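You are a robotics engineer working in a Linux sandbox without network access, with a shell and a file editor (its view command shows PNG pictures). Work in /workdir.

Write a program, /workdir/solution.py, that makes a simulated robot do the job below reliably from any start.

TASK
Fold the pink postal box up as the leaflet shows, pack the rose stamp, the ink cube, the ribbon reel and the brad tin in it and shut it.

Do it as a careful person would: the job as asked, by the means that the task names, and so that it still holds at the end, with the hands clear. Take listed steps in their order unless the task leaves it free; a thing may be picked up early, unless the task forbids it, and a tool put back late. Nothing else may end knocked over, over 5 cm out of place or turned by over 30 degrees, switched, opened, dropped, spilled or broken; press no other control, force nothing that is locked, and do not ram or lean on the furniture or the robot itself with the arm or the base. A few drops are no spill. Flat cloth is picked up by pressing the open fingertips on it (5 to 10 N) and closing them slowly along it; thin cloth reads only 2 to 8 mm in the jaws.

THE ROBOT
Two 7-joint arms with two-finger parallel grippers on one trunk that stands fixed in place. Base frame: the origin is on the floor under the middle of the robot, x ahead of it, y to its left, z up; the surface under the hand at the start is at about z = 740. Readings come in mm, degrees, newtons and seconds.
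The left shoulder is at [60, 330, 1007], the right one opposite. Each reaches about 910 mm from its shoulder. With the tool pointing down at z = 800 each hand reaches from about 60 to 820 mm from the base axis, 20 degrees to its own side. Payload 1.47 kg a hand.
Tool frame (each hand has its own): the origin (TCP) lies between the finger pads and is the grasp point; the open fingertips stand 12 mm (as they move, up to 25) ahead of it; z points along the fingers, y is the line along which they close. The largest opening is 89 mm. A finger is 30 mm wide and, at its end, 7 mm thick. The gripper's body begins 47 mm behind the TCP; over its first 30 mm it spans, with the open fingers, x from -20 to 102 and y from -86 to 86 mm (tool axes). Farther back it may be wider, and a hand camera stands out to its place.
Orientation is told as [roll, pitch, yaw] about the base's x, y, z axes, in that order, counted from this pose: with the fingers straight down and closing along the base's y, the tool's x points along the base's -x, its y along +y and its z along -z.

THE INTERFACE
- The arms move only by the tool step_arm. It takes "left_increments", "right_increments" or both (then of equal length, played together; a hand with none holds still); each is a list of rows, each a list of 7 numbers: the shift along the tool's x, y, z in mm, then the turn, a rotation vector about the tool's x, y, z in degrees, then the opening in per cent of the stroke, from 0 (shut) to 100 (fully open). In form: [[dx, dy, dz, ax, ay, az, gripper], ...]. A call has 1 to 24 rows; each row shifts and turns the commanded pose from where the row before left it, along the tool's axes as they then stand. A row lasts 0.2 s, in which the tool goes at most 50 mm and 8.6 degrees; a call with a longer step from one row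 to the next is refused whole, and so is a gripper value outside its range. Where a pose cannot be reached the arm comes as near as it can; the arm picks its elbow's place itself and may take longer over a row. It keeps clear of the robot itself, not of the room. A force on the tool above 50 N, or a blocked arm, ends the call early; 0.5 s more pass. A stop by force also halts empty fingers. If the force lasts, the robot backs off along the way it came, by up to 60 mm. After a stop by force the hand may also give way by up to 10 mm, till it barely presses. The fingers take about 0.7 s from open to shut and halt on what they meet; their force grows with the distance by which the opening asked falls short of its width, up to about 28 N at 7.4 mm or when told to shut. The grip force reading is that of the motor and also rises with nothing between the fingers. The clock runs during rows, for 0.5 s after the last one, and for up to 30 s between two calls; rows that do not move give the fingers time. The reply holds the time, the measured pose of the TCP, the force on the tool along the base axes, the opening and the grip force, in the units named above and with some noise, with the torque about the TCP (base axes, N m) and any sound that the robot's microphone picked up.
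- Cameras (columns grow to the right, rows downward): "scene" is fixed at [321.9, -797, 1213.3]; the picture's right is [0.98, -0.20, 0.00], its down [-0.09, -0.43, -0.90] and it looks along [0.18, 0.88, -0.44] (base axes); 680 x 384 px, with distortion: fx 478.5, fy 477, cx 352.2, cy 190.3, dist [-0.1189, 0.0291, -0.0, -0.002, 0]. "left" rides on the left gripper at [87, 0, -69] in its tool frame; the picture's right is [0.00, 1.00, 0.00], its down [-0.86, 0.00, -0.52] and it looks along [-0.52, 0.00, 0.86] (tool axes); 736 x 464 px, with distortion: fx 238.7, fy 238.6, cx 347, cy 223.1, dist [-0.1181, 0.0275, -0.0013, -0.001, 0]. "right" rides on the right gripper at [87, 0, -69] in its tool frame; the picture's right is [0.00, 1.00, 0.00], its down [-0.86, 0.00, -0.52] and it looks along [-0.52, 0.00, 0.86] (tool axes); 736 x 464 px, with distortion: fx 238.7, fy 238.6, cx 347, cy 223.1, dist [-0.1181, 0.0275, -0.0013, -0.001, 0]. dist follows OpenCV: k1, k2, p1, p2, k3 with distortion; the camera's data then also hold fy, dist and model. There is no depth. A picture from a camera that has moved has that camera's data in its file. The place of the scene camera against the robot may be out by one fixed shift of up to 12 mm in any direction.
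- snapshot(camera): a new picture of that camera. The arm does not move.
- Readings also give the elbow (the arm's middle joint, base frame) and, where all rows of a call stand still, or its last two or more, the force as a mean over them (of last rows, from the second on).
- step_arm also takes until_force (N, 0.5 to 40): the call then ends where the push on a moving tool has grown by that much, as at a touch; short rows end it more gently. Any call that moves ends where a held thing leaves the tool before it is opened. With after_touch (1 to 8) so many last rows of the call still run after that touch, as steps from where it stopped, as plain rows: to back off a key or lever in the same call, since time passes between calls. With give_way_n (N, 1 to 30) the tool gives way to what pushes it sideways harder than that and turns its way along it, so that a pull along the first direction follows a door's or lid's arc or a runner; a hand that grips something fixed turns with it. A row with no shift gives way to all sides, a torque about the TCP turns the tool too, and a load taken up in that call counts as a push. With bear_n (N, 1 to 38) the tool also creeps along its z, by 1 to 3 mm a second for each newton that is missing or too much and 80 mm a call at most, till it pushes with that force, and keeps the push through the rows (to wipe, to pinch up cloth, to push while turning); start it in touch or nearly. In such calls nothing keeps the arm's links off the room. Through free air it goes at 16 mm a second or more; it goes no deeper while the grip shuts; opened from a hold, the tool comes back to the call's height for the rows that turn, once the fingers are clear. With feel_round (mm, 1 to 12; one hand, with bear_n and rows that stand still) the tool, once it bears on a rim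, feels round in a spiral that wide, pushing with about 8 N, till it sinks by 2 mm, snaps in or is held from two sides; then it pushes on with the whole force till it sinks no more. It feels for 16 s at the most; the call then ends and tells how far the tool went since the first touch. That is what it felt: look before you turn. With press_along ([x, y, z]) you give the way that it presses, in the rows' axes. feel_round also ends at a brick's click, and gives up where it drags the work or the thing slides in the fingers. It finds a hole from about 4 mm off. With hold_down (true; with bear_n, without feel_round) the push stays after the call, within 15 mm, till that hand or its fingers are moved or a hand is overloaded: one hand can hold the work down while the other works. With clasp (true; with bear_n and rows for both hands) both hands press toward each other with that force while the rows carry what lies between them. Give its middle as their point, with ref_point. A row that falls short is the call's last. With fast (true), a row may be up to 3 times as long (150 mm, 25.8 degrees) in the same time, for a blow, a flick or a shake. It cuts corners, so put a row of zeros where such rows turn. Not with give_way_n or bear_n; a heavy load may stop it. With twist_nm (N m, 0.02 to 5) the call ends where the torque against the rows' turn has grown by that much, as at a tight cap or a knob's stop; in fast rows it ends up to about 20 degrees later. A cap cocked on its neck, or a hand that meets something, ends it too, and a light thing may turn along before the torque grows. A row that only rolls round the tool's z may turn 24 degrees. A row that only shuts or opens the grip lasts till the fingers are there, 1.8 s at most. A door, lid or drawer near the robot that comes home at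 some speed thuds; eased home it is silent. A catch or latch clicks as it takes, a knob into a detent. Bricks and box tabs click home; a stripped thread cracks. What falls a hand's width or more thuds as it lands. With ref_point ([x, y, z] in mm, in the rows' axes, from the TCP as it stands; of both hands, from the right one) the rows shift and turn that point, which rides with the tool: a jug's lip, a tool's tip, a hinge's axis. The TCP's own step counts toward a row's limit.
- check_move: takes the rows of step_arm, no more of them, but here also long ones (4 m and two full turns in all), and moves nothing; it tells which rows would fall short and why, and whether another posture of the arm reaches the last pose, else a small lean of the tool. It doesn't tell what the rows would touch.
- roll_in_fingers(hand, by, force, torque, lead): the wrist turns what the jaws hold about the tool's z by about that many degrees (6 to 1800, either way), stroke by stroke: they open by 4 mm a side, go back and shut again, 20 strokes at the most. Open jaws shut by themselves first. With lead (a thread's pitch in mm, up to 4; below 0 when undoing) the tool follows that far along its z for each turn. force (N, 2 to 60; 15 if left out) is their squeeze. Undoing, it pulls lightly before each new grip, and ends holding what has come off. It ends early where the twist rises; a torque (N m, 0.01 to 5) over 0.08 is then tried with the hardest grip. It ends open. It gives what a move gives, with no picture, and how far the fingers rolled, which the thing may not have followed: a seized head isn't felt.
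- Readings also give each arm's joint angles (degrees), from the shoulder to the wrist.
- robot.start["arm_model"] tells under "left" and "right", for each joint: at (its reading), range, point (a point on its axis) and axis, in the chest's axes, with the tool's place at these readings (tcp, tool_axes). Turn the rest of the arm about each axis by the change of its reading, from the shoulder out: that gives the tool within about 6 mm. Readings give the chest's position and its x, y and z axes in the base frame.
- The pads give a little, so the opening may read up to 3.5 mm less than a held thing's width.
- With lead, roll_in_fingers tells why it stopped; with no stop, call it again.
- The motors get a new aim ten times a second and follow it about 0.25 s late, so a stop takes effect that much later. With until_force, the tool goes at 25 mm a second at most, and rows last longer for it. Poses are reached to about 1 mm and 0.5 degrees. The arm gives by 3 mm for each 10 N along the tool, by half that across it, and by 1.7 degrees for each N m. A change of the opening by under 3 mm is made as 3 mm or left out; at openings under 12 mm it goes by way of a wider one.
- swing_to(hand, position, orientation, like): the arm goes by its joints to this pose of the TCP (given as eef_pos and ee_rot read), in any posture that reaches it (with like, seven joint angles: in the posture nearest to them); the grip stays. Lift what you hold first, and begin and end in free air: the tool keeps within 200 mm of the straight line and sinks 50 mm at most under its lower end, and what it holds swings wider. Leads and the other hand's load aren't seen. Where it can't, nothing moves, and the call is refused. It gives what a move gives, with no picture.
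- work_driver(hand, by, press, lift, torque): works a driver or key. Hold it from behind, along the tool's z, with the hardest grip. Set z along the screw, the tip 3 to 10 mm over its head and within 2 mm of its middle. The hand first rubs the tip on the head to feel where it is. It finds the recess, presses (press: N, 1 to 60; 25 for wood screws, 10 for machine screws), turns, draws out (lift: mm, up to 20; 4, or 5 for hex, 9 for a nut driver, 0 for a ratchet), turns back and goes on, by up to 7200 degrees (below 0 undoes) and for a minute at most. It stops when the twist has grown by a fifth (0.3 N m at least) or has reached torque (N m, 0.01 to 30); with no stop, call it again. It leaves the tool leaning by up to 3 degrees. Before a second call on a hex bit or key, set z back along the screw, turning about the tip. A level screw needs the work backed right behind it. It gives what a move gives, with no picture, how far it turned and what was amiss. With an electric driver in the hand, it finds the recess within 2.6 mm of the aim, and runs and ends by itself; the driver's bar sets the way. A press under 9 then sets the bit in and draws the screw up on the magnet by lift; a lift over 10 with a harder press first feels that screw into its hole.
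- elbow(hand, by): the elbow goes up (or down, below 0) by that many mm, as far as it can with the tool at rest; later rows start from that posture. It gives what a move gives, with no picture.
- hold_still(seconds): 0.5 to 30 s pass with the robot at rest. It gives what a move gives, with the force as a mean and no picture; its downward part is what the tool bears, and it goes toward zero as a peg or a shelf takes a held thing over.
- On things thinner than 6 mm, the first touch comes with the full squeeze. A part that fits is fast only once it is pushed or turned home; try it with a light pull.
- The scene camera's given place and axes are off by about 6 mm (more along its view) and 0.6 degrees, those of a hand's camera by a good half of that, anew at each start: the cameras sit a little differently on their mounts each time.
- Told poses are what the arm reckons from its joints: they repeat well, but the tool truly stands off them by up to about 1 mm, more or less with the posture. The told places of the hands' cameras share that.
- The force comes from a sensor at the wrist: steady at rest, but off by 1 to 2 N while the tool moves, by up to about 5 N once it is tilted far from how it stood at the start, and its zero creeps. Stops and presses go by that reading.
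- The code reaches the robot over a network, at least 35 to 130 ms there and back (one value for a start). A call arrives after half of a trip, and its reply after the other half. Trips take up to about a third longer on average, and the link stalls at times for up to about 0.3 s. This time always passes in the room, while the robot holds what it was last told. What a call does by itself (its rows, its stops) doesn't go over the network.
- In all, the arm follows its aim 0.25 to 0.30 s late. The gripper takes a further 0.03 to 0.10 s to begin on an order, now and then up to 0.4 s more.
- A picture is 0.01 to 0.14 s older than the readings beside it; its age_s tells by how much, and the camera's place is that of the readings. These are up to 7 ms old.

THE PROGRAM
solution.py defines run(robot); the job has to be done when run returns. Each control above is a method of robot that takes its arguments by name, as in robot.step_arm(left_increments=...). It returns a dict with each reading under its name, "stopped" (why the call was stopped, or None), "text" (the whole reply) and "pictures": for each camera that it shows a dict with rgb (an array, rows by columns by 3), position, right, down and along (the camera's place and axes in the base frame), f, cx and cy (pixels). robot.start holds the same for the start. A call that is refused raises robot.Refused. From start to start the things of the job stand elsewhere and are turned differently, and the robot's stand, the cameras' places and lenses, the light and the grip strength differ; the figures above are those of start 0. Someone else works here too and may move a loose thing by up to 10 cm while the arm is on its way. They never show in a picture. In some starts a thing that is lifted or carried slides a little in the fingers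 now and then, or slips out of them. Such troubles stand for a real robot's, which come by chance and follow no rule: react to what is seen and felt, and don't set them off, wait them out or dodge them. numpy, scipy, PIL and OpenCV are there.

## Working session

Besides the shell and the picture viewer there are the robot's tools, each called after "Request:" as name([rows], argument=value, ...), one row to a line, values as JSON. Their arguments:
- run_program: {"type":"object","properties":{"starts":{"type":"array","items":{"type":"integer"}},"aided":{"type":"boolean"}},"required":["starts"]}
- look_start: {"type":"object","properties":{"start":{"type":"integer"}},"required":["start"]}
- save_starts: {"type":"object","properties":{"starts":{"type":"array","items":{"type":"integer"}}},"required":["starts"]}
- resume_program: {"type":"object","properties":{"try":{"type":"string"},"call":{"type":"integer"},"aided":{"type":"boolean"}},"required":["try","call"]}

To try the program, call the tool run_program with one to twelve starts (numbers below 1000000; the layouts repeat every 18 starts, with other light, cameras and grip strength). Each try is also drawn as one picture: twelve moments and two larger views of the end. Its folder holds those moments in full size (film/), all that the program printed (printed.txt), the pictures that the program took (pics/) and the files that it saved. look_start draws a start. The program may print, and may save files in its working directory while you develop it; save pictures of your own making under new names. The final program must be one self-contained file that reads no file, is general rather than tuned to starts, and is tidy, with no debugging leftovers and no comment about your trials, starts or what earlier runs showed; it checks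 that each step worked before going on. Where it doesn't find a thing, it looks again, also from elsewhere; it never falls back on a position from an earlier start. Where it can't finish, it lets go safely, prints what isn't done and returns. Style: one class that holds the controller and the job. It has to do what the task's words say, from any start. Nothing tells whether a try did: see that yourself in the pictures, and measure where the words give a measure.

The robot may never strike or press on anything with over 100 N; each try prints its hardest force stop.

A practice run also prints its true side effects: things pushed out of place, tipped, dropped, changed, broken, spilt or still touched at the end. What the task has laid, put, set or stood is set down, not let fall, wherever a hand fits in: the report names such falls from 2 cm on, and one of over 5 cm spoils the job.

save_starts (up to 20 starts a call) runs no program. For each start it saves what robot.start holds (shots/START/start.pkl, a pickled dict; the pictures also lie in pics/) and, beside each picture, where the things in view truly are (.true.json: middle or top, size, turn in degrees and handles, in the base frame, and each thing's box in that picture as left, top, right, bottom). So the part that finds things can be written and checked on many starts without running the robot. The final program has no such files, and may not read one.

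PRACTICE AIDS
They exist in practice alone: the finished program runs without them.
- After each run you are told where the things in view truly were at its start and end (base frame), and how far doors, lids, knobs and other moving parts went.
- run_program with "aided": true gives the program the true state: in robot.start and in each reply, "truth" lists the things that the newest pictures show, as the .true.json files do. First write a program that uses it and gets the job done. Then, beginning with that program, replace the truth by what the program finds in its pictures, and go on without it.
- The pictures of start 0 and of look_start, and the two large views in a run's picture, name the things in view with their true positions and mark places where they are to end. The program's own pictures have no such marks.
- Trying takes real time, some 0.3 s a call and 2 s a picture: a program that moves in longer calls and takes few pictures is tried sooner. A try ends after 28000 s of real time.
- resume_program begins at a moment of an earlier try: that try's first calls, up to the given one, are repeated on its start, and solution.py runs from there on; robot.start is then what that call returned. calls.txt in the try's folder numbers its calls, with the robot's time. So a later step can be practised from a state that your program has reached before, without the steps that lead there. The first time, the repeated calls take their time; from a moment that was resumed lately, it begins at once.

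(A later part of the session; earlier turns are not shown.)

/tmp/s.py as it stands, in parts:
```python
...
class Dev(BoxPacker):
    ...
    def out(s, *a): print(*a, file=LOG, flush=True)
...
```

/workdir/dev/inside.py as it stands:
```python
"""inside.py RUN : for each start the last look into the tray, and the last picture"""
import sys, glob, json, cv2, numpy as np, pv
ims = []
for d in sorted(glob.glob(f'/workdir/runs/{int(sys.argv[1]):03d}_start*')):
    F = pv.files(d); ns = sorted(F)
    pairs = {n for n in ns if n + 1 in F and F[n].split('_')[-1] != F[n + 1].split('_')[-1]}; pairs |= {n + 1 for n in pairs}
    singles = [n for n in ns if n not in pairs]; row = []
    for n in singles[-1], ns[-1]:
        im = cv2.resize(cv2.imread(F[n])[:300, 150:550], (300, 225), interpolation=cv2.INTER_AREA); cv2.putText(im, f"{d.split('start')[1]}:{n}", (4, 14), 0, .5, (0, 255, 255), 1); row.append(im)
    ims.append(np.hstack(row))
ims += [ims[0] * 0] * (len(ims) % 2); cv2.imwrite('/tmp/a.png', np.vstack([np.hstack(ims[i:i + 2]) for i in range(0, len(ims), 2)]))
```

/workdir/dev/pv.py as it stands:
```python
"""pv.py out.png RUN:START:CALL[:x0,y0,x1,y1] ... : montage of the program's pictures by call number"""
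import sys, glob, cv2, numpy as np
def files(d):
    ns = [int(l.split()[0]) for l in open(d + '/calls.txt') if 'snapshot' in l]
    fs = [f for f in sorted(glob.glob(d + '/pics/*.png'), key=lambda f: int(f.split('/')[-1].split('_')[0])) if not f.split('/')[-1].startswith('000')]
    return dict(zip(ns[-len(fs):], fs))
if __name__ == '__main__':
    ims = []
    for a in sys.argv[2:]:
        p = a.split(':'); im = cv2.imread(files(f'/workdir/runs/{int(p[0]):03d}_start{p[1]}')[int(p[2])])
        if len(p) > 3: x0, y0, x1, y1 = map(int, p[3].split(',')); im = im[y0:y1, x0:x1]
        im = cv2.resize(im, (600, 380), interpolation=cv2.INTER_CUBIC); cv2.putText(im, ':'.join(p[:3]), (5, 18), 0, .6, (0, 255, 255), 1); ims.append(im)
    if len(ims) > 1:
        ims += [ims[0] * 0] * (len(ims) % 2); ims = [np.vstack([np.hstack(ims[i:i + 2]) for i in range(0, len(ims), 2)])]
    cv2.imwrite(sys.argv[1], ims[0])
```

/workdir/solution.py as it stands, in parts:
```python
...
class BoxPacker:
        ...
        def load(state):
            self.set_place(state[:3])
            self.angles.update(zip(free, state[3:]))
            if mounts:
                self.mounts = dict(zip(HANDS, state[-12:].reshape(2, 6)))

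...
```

```bash
cd /workdir; cmp solution.py dev/final_104.py && cmp solution.py runs/104_start161/solution.py && echo same; cd dev; python3 inside.py 104; python3 - <<'EOF'
import glob, json, pv, numpy as np
for d in sorted(glob.glob('/workdir/runs/104_start*')):
    F = pv.files(d); ns = sorted(F); out = []
    for n in ns:
        c = json.load(open(F[n][:-4] + '.json'))
        if F[n].endswith('left.png') and n + 1 in F and c['position'][2] > 1090 and abs(c['position'][0] - 677) < 8 and abs(c['position'][1] - 150) < 8: out.append(n)
    pairs = {n for n in ns if n + 1 in F and F[n].split('_')[-1] != F[n + 1].split('_')[-1]}; pairs |= {n + 1 for n in pairs}
    print(d[-3:], 'overviews at', out, 'single looks', [n for n in ns if n not in pairs])
EOF
```

```text
same
150 overviews at [14, 70] single looks [331, 345, 350, 364, 367, 383, 386, 402, 403, 406]
151 overviews at [14, 71] single looks [317, 331, 334, 349, 353, 369, 372, 388]
152 overviews at [14, 70] single looks [330, 344, 347, 361, 365, 381, 384, 400, 401, 404]
153 overviews at [14, 87] single looks [58, 326, 340, 343, 357, 361, 375, 378, 394, 395, 398]
154 overviews at [14, 69] single looks [324, 338, 341, 355, 360, 374, 377, 393]
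155 overviews at [14, 122] single looks [78, 95, 388, 402, 406, 423, 426, 442, 445, 461]
156 overviews at [14, 74] single looks [327, 341, 344, 358, 362, 378, 381, 397, 398, 401]
157 overviews at [14, 104] single looks [59, 64, 78, 352, 366, 370, 387, 391, 407, 410, 426, 427, 430]
158 overviews at [14, 103] single looks [58, 73, 353, 367, 370, 384, 387, 401, 405, 422, 423, 426]
159 overviews at [14, 85, 366, 416] single looks [57, 343, 371, 374, 377, 391, 394, 421, 435, 438, 454]
160 overviews at [14, 87] single looks [57, 345, 359, 362, 376, 380, 383, 399, 402, 416, 417, 420]
161 overviews at [14, 88] single looks [58, 337, 353, 356, 370, 374, 390, 393, 409, 410, 413]
```

View /tmp/a.png

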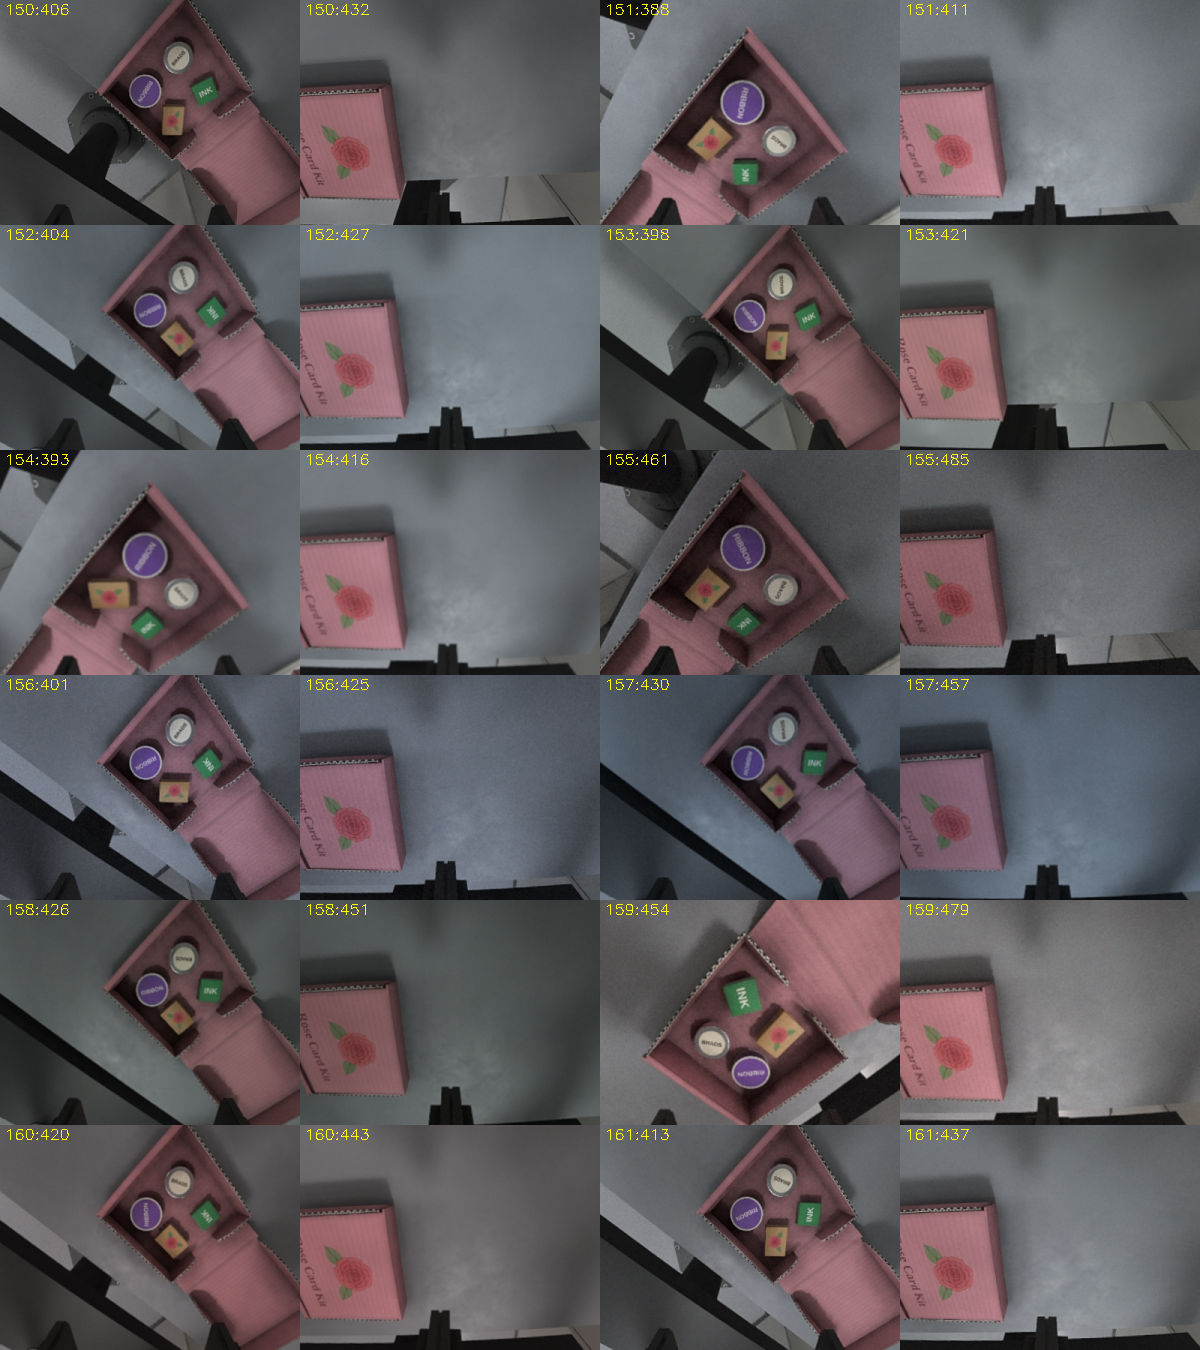

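```bash
cd /workdir && cmp solution.py dev/final_104.py && echo same && ls -d runs/104* && ls runs/104*/ && python3 dev/pv.py /tmp/a.png 104:159:343 104:159:367 104:159:371 104:159:394 104:159:417 104:159:421; d=$(ls -d runs/104*/*159* | head -1); echo $d; ls $d; cat $d/printed.txt; sed -n '340,440p' $d/calls.txt | cut -c1-200
```

```text
same
runs/104_start150
runs/104_start151
runs/104_start152
runs/104_start153
runs/104_start154
runs/104_start155
runs/104_start156
runs/104_start157
runs/104_start158
runs/104_start159
runs/104_start160
runs/104_start161
runs/104_start150/:
calls.txt
film
film.png
pics
printed.txt
solution.py

runs/104_start151/:
calls.txt
film
film.png
pics
printed.txt
solution.py

runs/104_start152/:
calls.txt
film
film.png
pics
printed.txt
solution.py

runs/104_start153/:
calls.txt
film
film.png
pics
printed.txt
solution.py

runs/104_start154/:
calls.txt
film
film.png
pics
printed.txt
solution.py

runs/104_start155/:
calls.txt
film
film.png
pics
printed.txt
solution.py

runs/104_start156/:
calls.txt
film
film.png
pics
printed.txt
solution.py

runs/104_start157/:
calls.txt
film
film.png
pics
printed.txt
solution.py

runs/104_start158/:
calls.txt
film
film.png
pics
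printed.txt
solution.py

runs/104_start159/:
calls.txt
film
film.png
pics
printed.txt
solution.py

runs/104_start160/:
calls.txt
film
film.png
pics
printed.txt
solution.py

runs/104_start161/:
calls.txt
film
film.png
pics
printed.txt
solution.py

dev
pics
runs
shots
solution.py
src
start0ls: cannot access 'runs/104*/*159*': No such file or directory
cat: /printed.txt: No such file or directory
sed: can't read /calls.txt: No such file or directory
```

View /tmp/a.png

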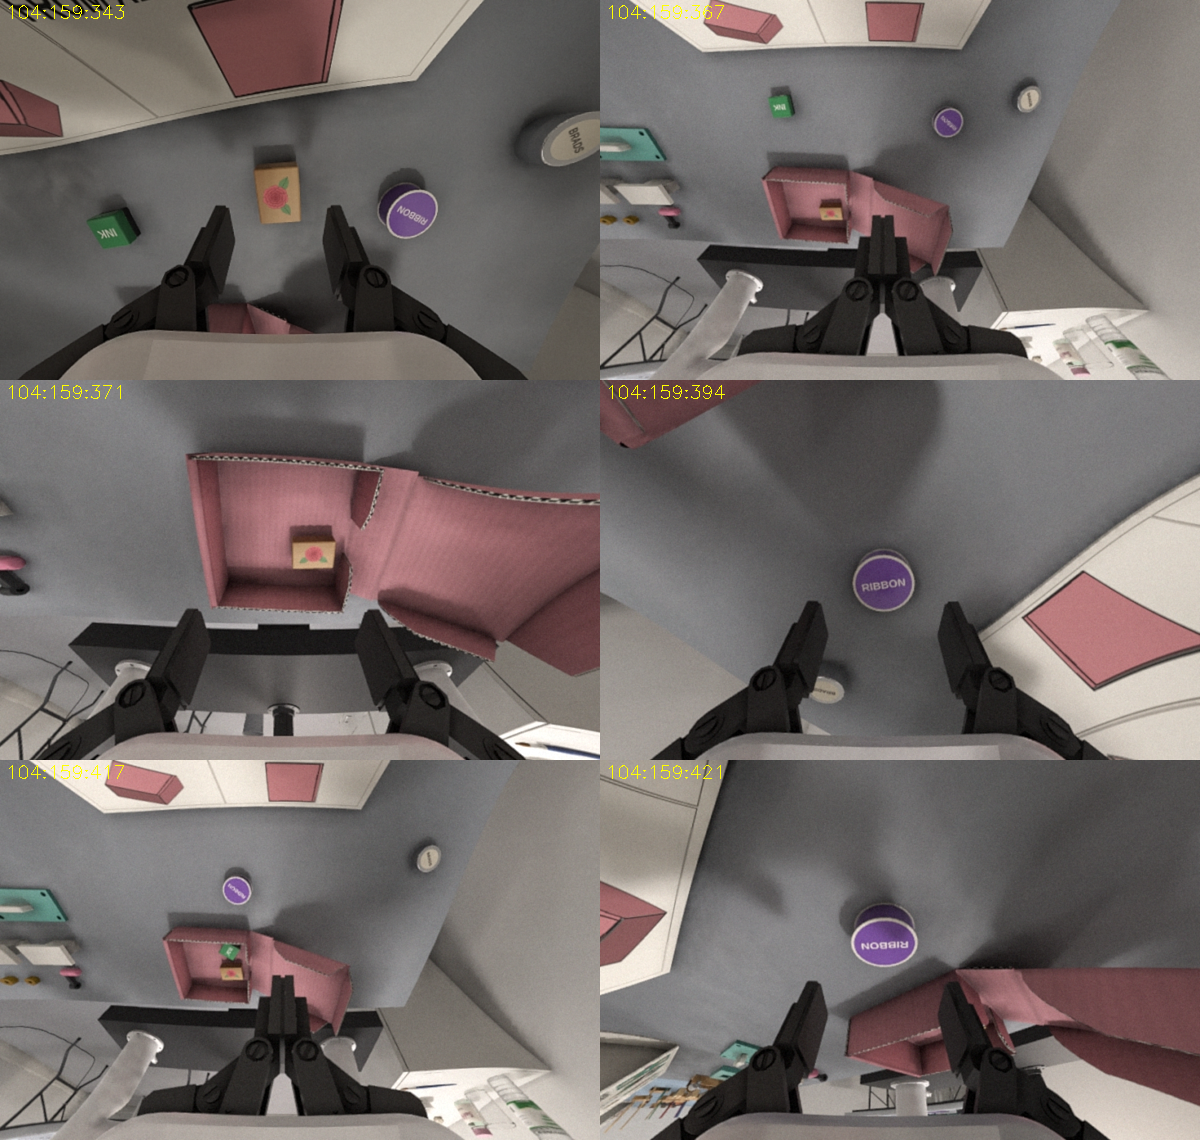

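```bash
cd /workdir && d=runs/104_start159; cat $d/printed.txt; head -5 $d/calls.txt | cut -c1-300; echo ...; sed -n '343,372p' $d/calls.txt | cut -c1-330; echo ...; sed -n '394,422p' $d/calls.txt | cut -c1-330; echo; for s in 150 151 152 153 154 155 156 157 158 159 160 161; do echo $s $(wc -l < runs/104_start$s/calls.txt) $(grep -ciE 'left the|slip|thud|leaves' runs/104_start$s/calls.txt) "$(cat runs/104_start$s/printed.txt | tr '\n' ' ' | cut -c1-200)"; done
```

```text
The box is folded, packed and shut.
1 3.7 s swing_to
2 7.3 s swing_to
3 12.7 s step_arm
4 13.9 s step_arm
5 14.7 s step_arm
...
343 557.1 s snapshot
344 558.9 s step_arm
345 559.8 s elbow
346 560.6 s step_arm
347 563.6 s step_arm
348 565.2 s step_arm
349 566.2 s step_arm
350 567.8 s step_arm
351 568.5 s step_arm
352 572.0 s step_arm
353 572.8 s step_arm
354 574.4 s step_arm
355 575.1 s step_arm
356 576.7 s step_arm
357 578.3 s step_arm
358 581.9 s step_arm
359 583.5 s step_arm
360 587.2 s step_arm
361 588.0 s step_arm
362 588.0 s snapshot
363 588.1 s snapshot
364 591.5 s step_arm
365 592.3 s step_arm
366 592.4 s snapshot
367 592.5 s snapshot
368 613.1 s step_arm
369 615.5 s step_arm
370 616.3 s step_arm
371 616.4 s snapshot
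372 619.5 s step_arm
...
394 651.0 s snapshot
395 652.8 s step_arm
396 653.5 s step_arm
397 656.3 s step_arm
398 657.9 s step_arm
399 658.9 s step_arm
400 661.7 s step_arm
401 663.5 s step_arm
402 664.9 s step_arm
403 665.6 s step_arm
404 667.2 s step_arm
405 668.8 s step_arm
406 669.6 s step_arm
407 671.2 s step_arm
408 672.8 s step_arm
409 677.4 s step_arm
410 681.0 s step_arm
411 681.8 s step_arm
412 681.8 s snapshot
413 681.9 s snapshot
414 685.5 s step_arm
415 686.3 s step_arm
416 686.4 s snapshot
417 686.4 s snapshot
418 708.1 s step_arm
419 710.5 s step_arm
420 711.2 s step_arm
421 711.3 s snapshot
422 713.4 s step_arm

150 432 0 The box is folded, packed and shut. 
151 411 0 The box is folded, packed and shut. 
152 427 0 The box is folded, packed and shut. 
153 421 0 The box is folded, packed and shut. 
154 416 0 The box is folded, packed and shut. 
155 485 0 The box is folded, packed and shut. 
156 425 0 The box is folded, packed and shut. 
157 457 0 The box is folded, packed and shut. 
158 451 0 The box is folded, packed and shut. 
159 479 0 The box is folded, packed and shut. 
160 443 0 The box is folded, packed and shut. 
161 437 0 The box is folded, packed and shut. 
```

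```bash
cd /workdir && grep -n "def pack\|def carry\|def set_down\|def lay\|def put\|def stow\|def in_tray\|def holds\|def grasp\|def pick" solution.py; wc -l solution.py
```

```text
908:        def grasp(point, yaw, width, lean, plays):
986:    def carry(self, name, target):
1005:    def set_down(self, hand, pose):
1016:    def packed(self, name, slack=0):
1059:    def pack(self, name):
1574 solution.py
```

```bash
cd /workdir && sed -n '940,1125p' solution.py; ls runs/104_start159/pics | sed -n '1,200p' | tr '\n' ' '
```

```text
        if not plans:
            raise RuntimeError(f'the {name} is out of reach')
        return max(plans, key=lambda plan: plan[0])[1:]

    @staticmethod
    def above(pose, height):
        return pose._replace(position=pose.position + Z * height)

    def sight(self, hand, name, middle, floor=0, reach=150):
        """Looks for a thing near a spot from where the hand is and, as glare or the fingers
        may hide it, then from higher up and to the sides."""
        start = self.told[hand]
        for shift in (0, 0, 0), (-70, 0, 90), (0, 90 * SIGN[hand], 90):
            if any(shift):
                self.travel({hand: start._replace(position=start.position + shift)})
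            seen = self.spot(name, [self.snap(hand)], 1.5, floor, middle=middle[:2], reach=(reach, reach))
            if seen is not None:
                self.things[name] = seen
                return True
        return False

    def aim_at(self, name, target):
        """Brings a hand over a thing and looks, till the thing is seen right under it."""
        hand, take, put = self.plan_carry(name, target)
        for _ in range(4):
            self.park(HANDS[hand == 'left'])
            self.travel({hand: self.above(take, 55)})
            if not self.sight(hand, name, self.things[name], 3 * self.packed(name, 30)):
                break
            before = (hand, take)
            hand, take, put = self.plan_carry(name, target)
            if (hand == before[0] and np.linalg.norm(take.position - before[1].position) < 15
                    and abs(take.axes - before[1].axes).max() < .3):
                return hand, take, put
        raise RuntimeError(f'the {name} is not where it was')

    def take_up(self, hand, pose, name):
        """Grips a thing, also one that has fallen on its side, and returns the jaws' setting."""
        self.lower(hand, pose)
        for width in sorted({*THINGS[name][:2], THICKNESS}, reverse=True):
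            if width + 7 < pose.gap and abs(self.grip(hand, width - 10) - width + 1.5) < 5:
                return width - 10
        self.grip(hand, pose.gap)
        self.go(hand, self.above(pose, 55))
        raise RuntimeError(f'the {name} is not between the fingers')

    def carry(self, name, target):
        """Takes a thing up and sets it down at a point of the box frame."""
        self.let_go()
        hand, take, put = self.aim_at(name, target)
        self.shunned.append(take.axes)
        self.travel({hand: self.above(take, 55)})
        gap = self.take_up(hand, take, name)
        take, put = (pose._replace(gap=gap) for pose in (take, put))
        self.carrying, self.way_back = name, (hand, take)
        self.go(hand, self.above(take, 30), step=20)
        if self.to_box(take.position)[1] < -90 < target[1]:
            beside_lid = take._replace(position=self.to_base((190, -60, 100)))
            self.travel({hand: self.drawn_in(hand, beside_lid)})
        self.set_down(hand, put)
        self.shunned.clear()
        self.things[name] = vec(*self.to_base(target)[:2], self.things[name][2]
                                + bearings(hand, put.axes)[0] - bearings(hand, take.axes)[0])
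        return hand

    def set_down(self, hand, pose):
        """Lowers the carried thing till it stands, and lets go of it."""
        self.travel({hand: self.above(pose, 65)})
        if self.pose(hand).gap < pose.gap + 3:
            raise RuntimeError(f'the {self.carrying} has slipped')
        self.go(hand, self.above(pose, 14), step=20)
        self.go(hand, self.above(pose, -3), step=2, until_force=2.5)
        self.carrying = None
        self.grip(hand, pose.gap + 18)
        self.go(hand, self.above(self.told[hand], 30), self.above(self.told[hand], 70), step=20)

    def packed(self, name, slack=0):
        """Whether a thing lies in the box, clear of where the wings and the flap go."""
        if name not in self.things or self.tray_place is None:
            return False
        thing, place = THINGS[name], self.things[name]
        x, y, _ = self.to_box(vec(*place[:2], TABLE))
        c, s = np.abs(cos_sin(place[2] - self.place[2]))
        across, along = ((thing.radius,) * 2 if thing.round else
                         (vec(c, s) * thing.length + vec(s, c) * thing.width) / 2)
        return abs(x) + across < 73 + slack and -80 - slack < y - along and y + along < 64 + slack

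    def free_berth(self, name):
        """The spot in the box that is as near a thing's berth as the others allow."""
        radius = THINGS[name].radius
        spots = np.array(list(product(np.linspace(radius - 68, 68 - radius, 21),
                                      np.linspace(radius - 66, 58 - radius, 21), [3])))
        cost = np.linalg.norm(spots[:, :2] - THINGS[name].berth, axis=1)
        for other, place in self.things.items():
            if other != name:
                gaps = np.linalg.norm(self.to_base(spots)[:, :2] - place[:2], axis=1)
                cost += 30 * (radius + THINGS[other].radius + 4 - gaps).clip(0)
        return spots[cost.argmin()]

    def feel_for(self, name):
        """Feels for a thing in the box with jaws that close along the nearest wall, and draws
        it away from that wall. Returns whether the thing is there."""
        hand, gap = self.back_hand, THINGS[name].length + 18
        spot = self.to_box(vec(*self.things[name][:2], TABLE + 12))
        axes = tool(-180 if abs(spot[0]) > abs(spot[1]) else -90)
        room = abs(axes) @ (18, gap / 2 + 14, 0)
        point, goal = spot.clip((-80, -77, 0) + room, (80, 72, 50) - room), spot.clip(-33, 33)
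        self.park(self.front_hand)
        self.travel({hand: self.at(point + 65 * Z, axes, gap)})
        self.go(hand, self.at(point, axes, gap), step=5, until_force=3)
        self.go(hand, self.shifted(hand, 3 * Z))
        width = self.grip(hand, 12)
        if width > 16:
            self.go(hand, self.shifted(hand, goal - point), step=3, until_force=12)
            self.things[name][:2] = self.pose(hand).position[:2]
        self.grip(hand, width + 10)
        self.go(hand, self.shifted(hand, 70 * Z), step=20)
        return width > 16

    def pack(self, name):
        """Sets a thing down in the box, unless it has fallen in, and sees that it lies there."""
        self.needs_room = False
        if self.packed(name, 30) and not self.packed(name) and self.feel_for(name):
            self.recheck()
            self.look_inside(self.back_hand)
        self.look_inside(self.back_hand if self.packed(name) else self.carry(name, self.free_berth(name)))
        return self.packed(name)

    def look_inside(self, hand):
        """Sees where the things that should be in the box lie. One that lies face down or
        under another may only be felt."""
        self.park(HANDS[hand == 'left'])
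        yaw = bearings(hand, self.told[hand].axes)[0]
        self.travel({hand: Pose(self.to_base((0, 0, 160)), tool(yaw), STROKE)})
        views, unseen = [self.snap(hand)], []
        for name in [name for name in THINGS if self.packed(name, 30)]:
            seen = self.spot(name, views, 1.5, 3, middle=self.place[:2], reach=(110, 110))
            if seen is not None:
                self.things[name] = seen
            elif not self.sight(hand, name, self.place, 3, 110):
                unseen.append(name)
        for name in unseen:
            if not self.feel_for(name):
                del self.things[name]
                raise RuntimeError(f'the {name} is not found in the box')

    # ------------------------------------------------------------------ holding the box

    def hold_floor(self, hand, spot):
        """Presses the box's floor to the table with fingertips that lean out of the way."""
        if self.holding == (hand, spot) and self.force(hand)[2] > 20:
            return
        self.let_go()
        axes = tool(180, (0, 35 * np.sign(spot[1])))
        self.travel({hand: self.at((*spot, 75), axes)})
        self.look()
        self.go(hand, self.at((*spot, 75), axes), self.at((*spot, 14), axes))
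        self.holding = (hand, spot)
        self.go(hand, self.at((*spot, -4), axes), step=4, until_force=3)
        for force in (28, 32):
            self.go(hand, self.bearing(hand, Z * force), step=5)
        if self.force(hand)[2] < 22 or not 0 < self.tip(hand)[2] < 11:
            raise RuntimeError("the fingertips don't bear on the box's floor")

    def hold_front(self, place):
        """Takes the front wall between the fingers, draws the tray to `place` and holds it down."""
        hand, axes = self.front_hand, tool(180)
        if self.holding != (hand, 'front'):
            self.let_go()
            self.travel({hand: self.at((0, 78.3, 75), axes, 32)})
            self.look()
            self.go(hand, self.at((0, 78.3, 60), axes, 32))
            self.lower(hand, self.at((0, 78.3, 22), axes, 32))
            self.holding = (hand, 'front')
            if not 7 < self.grip(hand, 0) < 14:
                raise RuntimeError('the front wall is not between the fingers')
        if np.linalg.norm((self.place - place) * (1, 1, 3)) > 15:
            self.draw(hand, (0, 78.3, 22), axes, place)
        self.go(hand, self.loaded(hand, self.at((0, 78.3, 22), axes), Z * 10))

    def let_go(self):
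        """Takes the hand that holds the box off it."""
        if self.holding:
            (hand, spot), self.holding = self.holding, None
            if spot == 'front':
                self.go(hand, self.bearing(hand, np.zeros(3)))
000_left.json 000_left.png 000_right.json 000_right.png 000_scene.json 000_scene.png 008_left.json 008_left.png 009_right.json 009_right.png 013_left.json 013_left.png 014_right.json 014_right.png 018_left.json 018_left.png 019_right.json 019_right.png 022_left.json 022_left.png 023_right.json 023_right.png 028_left.json 028_left.png 029_right.json 029_right.png 038_left.json 038_left.png 039_right.json 039_right.png 062_left.json 062_left.png 063_right.json 063_right.png 070_right.json 070_right.png 090_left.json 090_left.png 091_right.json 091_right.png 099_left.json 099_left.png 100_right.json 100_right.png 104_left.json 104_left.png 105_right.json 105_right.png 110_left.json 110_left.png 111_right.json 111_right.png 119_left.json 119_left.png 120_right.json 120_right.png 143_left.json 143_left.png 144_right.json 144_right.png 154_left.json 154_left.png 155_right.json 155_right.png 164_left.json 164_left.png 165_right.json 165_right.png 169_left.json 169_left.png 170_right.json 170_right.png 184_left.json 184_left.png 185_right.json 185_right.png 194_left.json 194_left.png 195_right.json 195_right.png 198_left.json 198_left.png 199_right.json 199_right.png 268_left.json 268_left.png 269_right.json 269_right.png 273_left.json 273_left.png 274_right.json 274_right.png 281_left.json 281_left.png 282_right.json 282_right.png 293_left.json 293_left.png 294_right.json 294_right.png 311_left.json 311_left.png 312_right.json 312_right.png 326_left.json 326_left.png 327_right.json 327_right.png 345_left.json 345_left.png 346_right.json 346_right.png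 362_left.json 362_left.png 363_right.json 363_right.png 378_left.json 378_left.png 379_right.json 379_right.png 387_left.json 387_left.png 407_left.json 407_left.png 408_right.json 408_right.png 412_left.json 412_left.png 413_right.json 413_right.png 417_right.json 417_right.png 420_right.json 420_right.png 424_right.json 424_right.png 438_right.json 438_right.png 441_right.json 441_right.png 460_left.json 460_left.png 461_right.json 461_right.png 464_left.json 464_left.png 465_right.json 465_right.png 470_right.json 470_right.png 484_right.json 484_right.png 487_right.json 487_right.png 504_right.json 504_right.png 507_left.json 507_left.png 508_right.json 508_right.png 514_left.json 514_left.png 515_right.json 515_right.png 529_left.json 529_left.png 530_right.json 530_right.png 
```

```bash
cd /workdir && for s in 150 151 152 153 154 155 156 157 158 159 160 161; do echo "$s: $(grep snapshot runs/104_start$s/calls.txt | awk '{print $1}' | tr '\n' ' ')"; done; grep -n "slip\|Lost\|left the\|stopped" solution.py | head -20
```

```text
150: 6 7 10 11 14 15 18 19 23 24 31 32 52 53 58 59 66 67 70 71 78 79 86 87 109 110 118 119 127 128 132 133 145 146 154 155 158 159 222 223 226 227 234 235 245 246 261 262 275 276 292 293 308 309 323 324 331 345 350 364 367 383 386 402 403 406 409 410 416 417 431 432 
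151: 6 7 10 11 14 15 18 19 23 24 31 32 51 52 57 58 67 68 71 72 76 77 84 85 104 105 113 114 122 123 127 128 140 141 149 150 153 154 208 209 212 213 220 221 231 232 247 248 261 262 278 279 294 295 309 310 317 331 334 349 353 369 372 388 391 392 398 399 410 411 
152: 6 7 10 11 14 15 18 19 23 24 31 32 50 51 58 59 66 67 70 71 75 76 83 84 104 105 113 114 122 123 127 128 140 141 149 150 155 156 221 222 225 226 233 234 244 245 260 261 274 275 291 292 307 308 322 323 330 344 347 361 365 381 384 400 401 404 407 408 414 415 426 427 
153: 6 7 10 11 14 15 18 19 24 25 32 33 52 53 58 73 74 83 84 87 88 92 93 101 102 122 123 131 132 140 141 145 146 158 159 167 168 173 174 217 218 221 222 229 230 240 241 256 257 270 271 287 288 303 304 318 319 326 340 343 357 361 375 378 394 395 398 401 402 408 409 420 421 
154: 6 7 10 11 14 15 18 19 23 24 31 32 51 52 57 58 65 66 69 70 77 78 85 86 105 106 114 115 123 124 128 129 141 142 150 151 154 155 215 216 219 220 227 228 238 239 254 255 268 269 285 286 301 302 316 317 324 338 341 355 360 374 377 393 396 397 403 404 415 416 
155: 6 7 10 11 14 15 18 19 23 24 31 32 52 53 72 73 78 95 110 111 118 119 122 123 127 128 135 136 155 156 176 177 185 186 194 195 199 200 212 213 221 222 225 226 279 280 283 284 291 292 302 303 318 319 332 333 349 350 365 366 380 381 388 402 406 423 426 442 445 461 465 466 472 473 484 485 
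156: 6 7 10 11 14 15 18 19 23 24 31 32 54 55 60 61 70 71 74 75 79 80 87 88 108 109 117 118 126 127 131 132 144 145 153 154 157 158 218 219 222 223 230 231 241 242 257 258 271 272 288 289 304 305 319 320 327 341 344 358 362 378 381 397 398 401 404 405 411 412 424 425 
157: 6 7 10 11 14 15 18 19 23 24 31 32 53 54 59 64 78 92 93 100 101 104 105 111 112 119 120 139 140 148 149 157 158 162 163 175 176 184 185 188 189 243 244 247 248 255 256 266 267 282 283 296 297 312 313 329 330 344 345 352 366 370 387 391 407 410 426 427 430 433 434 440 441 456 457 
158: 6 7 10 11 14 15 18 19 23 24 31 32 52 53 58 73 89 90 99 100 103 104 108 109 116 117 137 138 146 147 155 156 160 161 173 174 182 183 186 187 244 245 248 249 256 257 267 268 283 284 297 298 314 315 330 331 345 346 353 367 370 384 387 401 405 422 423 426 429 430 436 437 450 451 
159: 6 7 10 11 14 15 18 19 23 24 31 32 51 52 57 73 74 81 82 85 86 90 91 98 99 119 120 128 129 137 138 142 143 155 156 164 165 168 169 233 234 237 238 245 246 256 257 272 273 286 287 303 304 319 320 334 335 343 362 363 366 367 371 374 377 391 394 412 413 416 417 421 435 438 454 457 458 464 465 478 479 
160: 6 7 10 11 14 15 18 19 23 24 32 33 51 52 57 75 76 83 84 87 88 92 93 100 101 122 123 131 132 140 141 145 146 158 159 167 168 173 174 236 237 240 241 248 249 259 260 275 276 289 290 306 307 322 323 337 338 345 359 362 376 380 383 399 402 416 417 420 423 424 430 431 442 443 
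161: 6 7 10 11 14 15 18 19 23 24 31 32 52 53 58 74 75 84 85 88 89 93 94 101 102 119 120 128 129 137 138 142 143 157 158 166 167 170 171 227 228 231 232 239 240 250 251 266 267 280 281 296 297 313 314 328 329 337 353 356 370 374 390 393 409 410 413 416 417 423 424 436 437 
246:        return reply['stopped']
266:            stopped = self.take(self.robot.step_arm(**rows, **options))
268:            if not stopped:
274:            touched = 'as much as was asked' in stopped
275:            if not touched and (self.carrying or restarts > 5 or 'left the tool' not in stopped):
276:                raise RuntimeError(stopped)
282:            row = int(re.search(r'row (\d+)', stopped)[1])
1009:            raise RuntimeError(f'the {self.carrying} has slipped')
```

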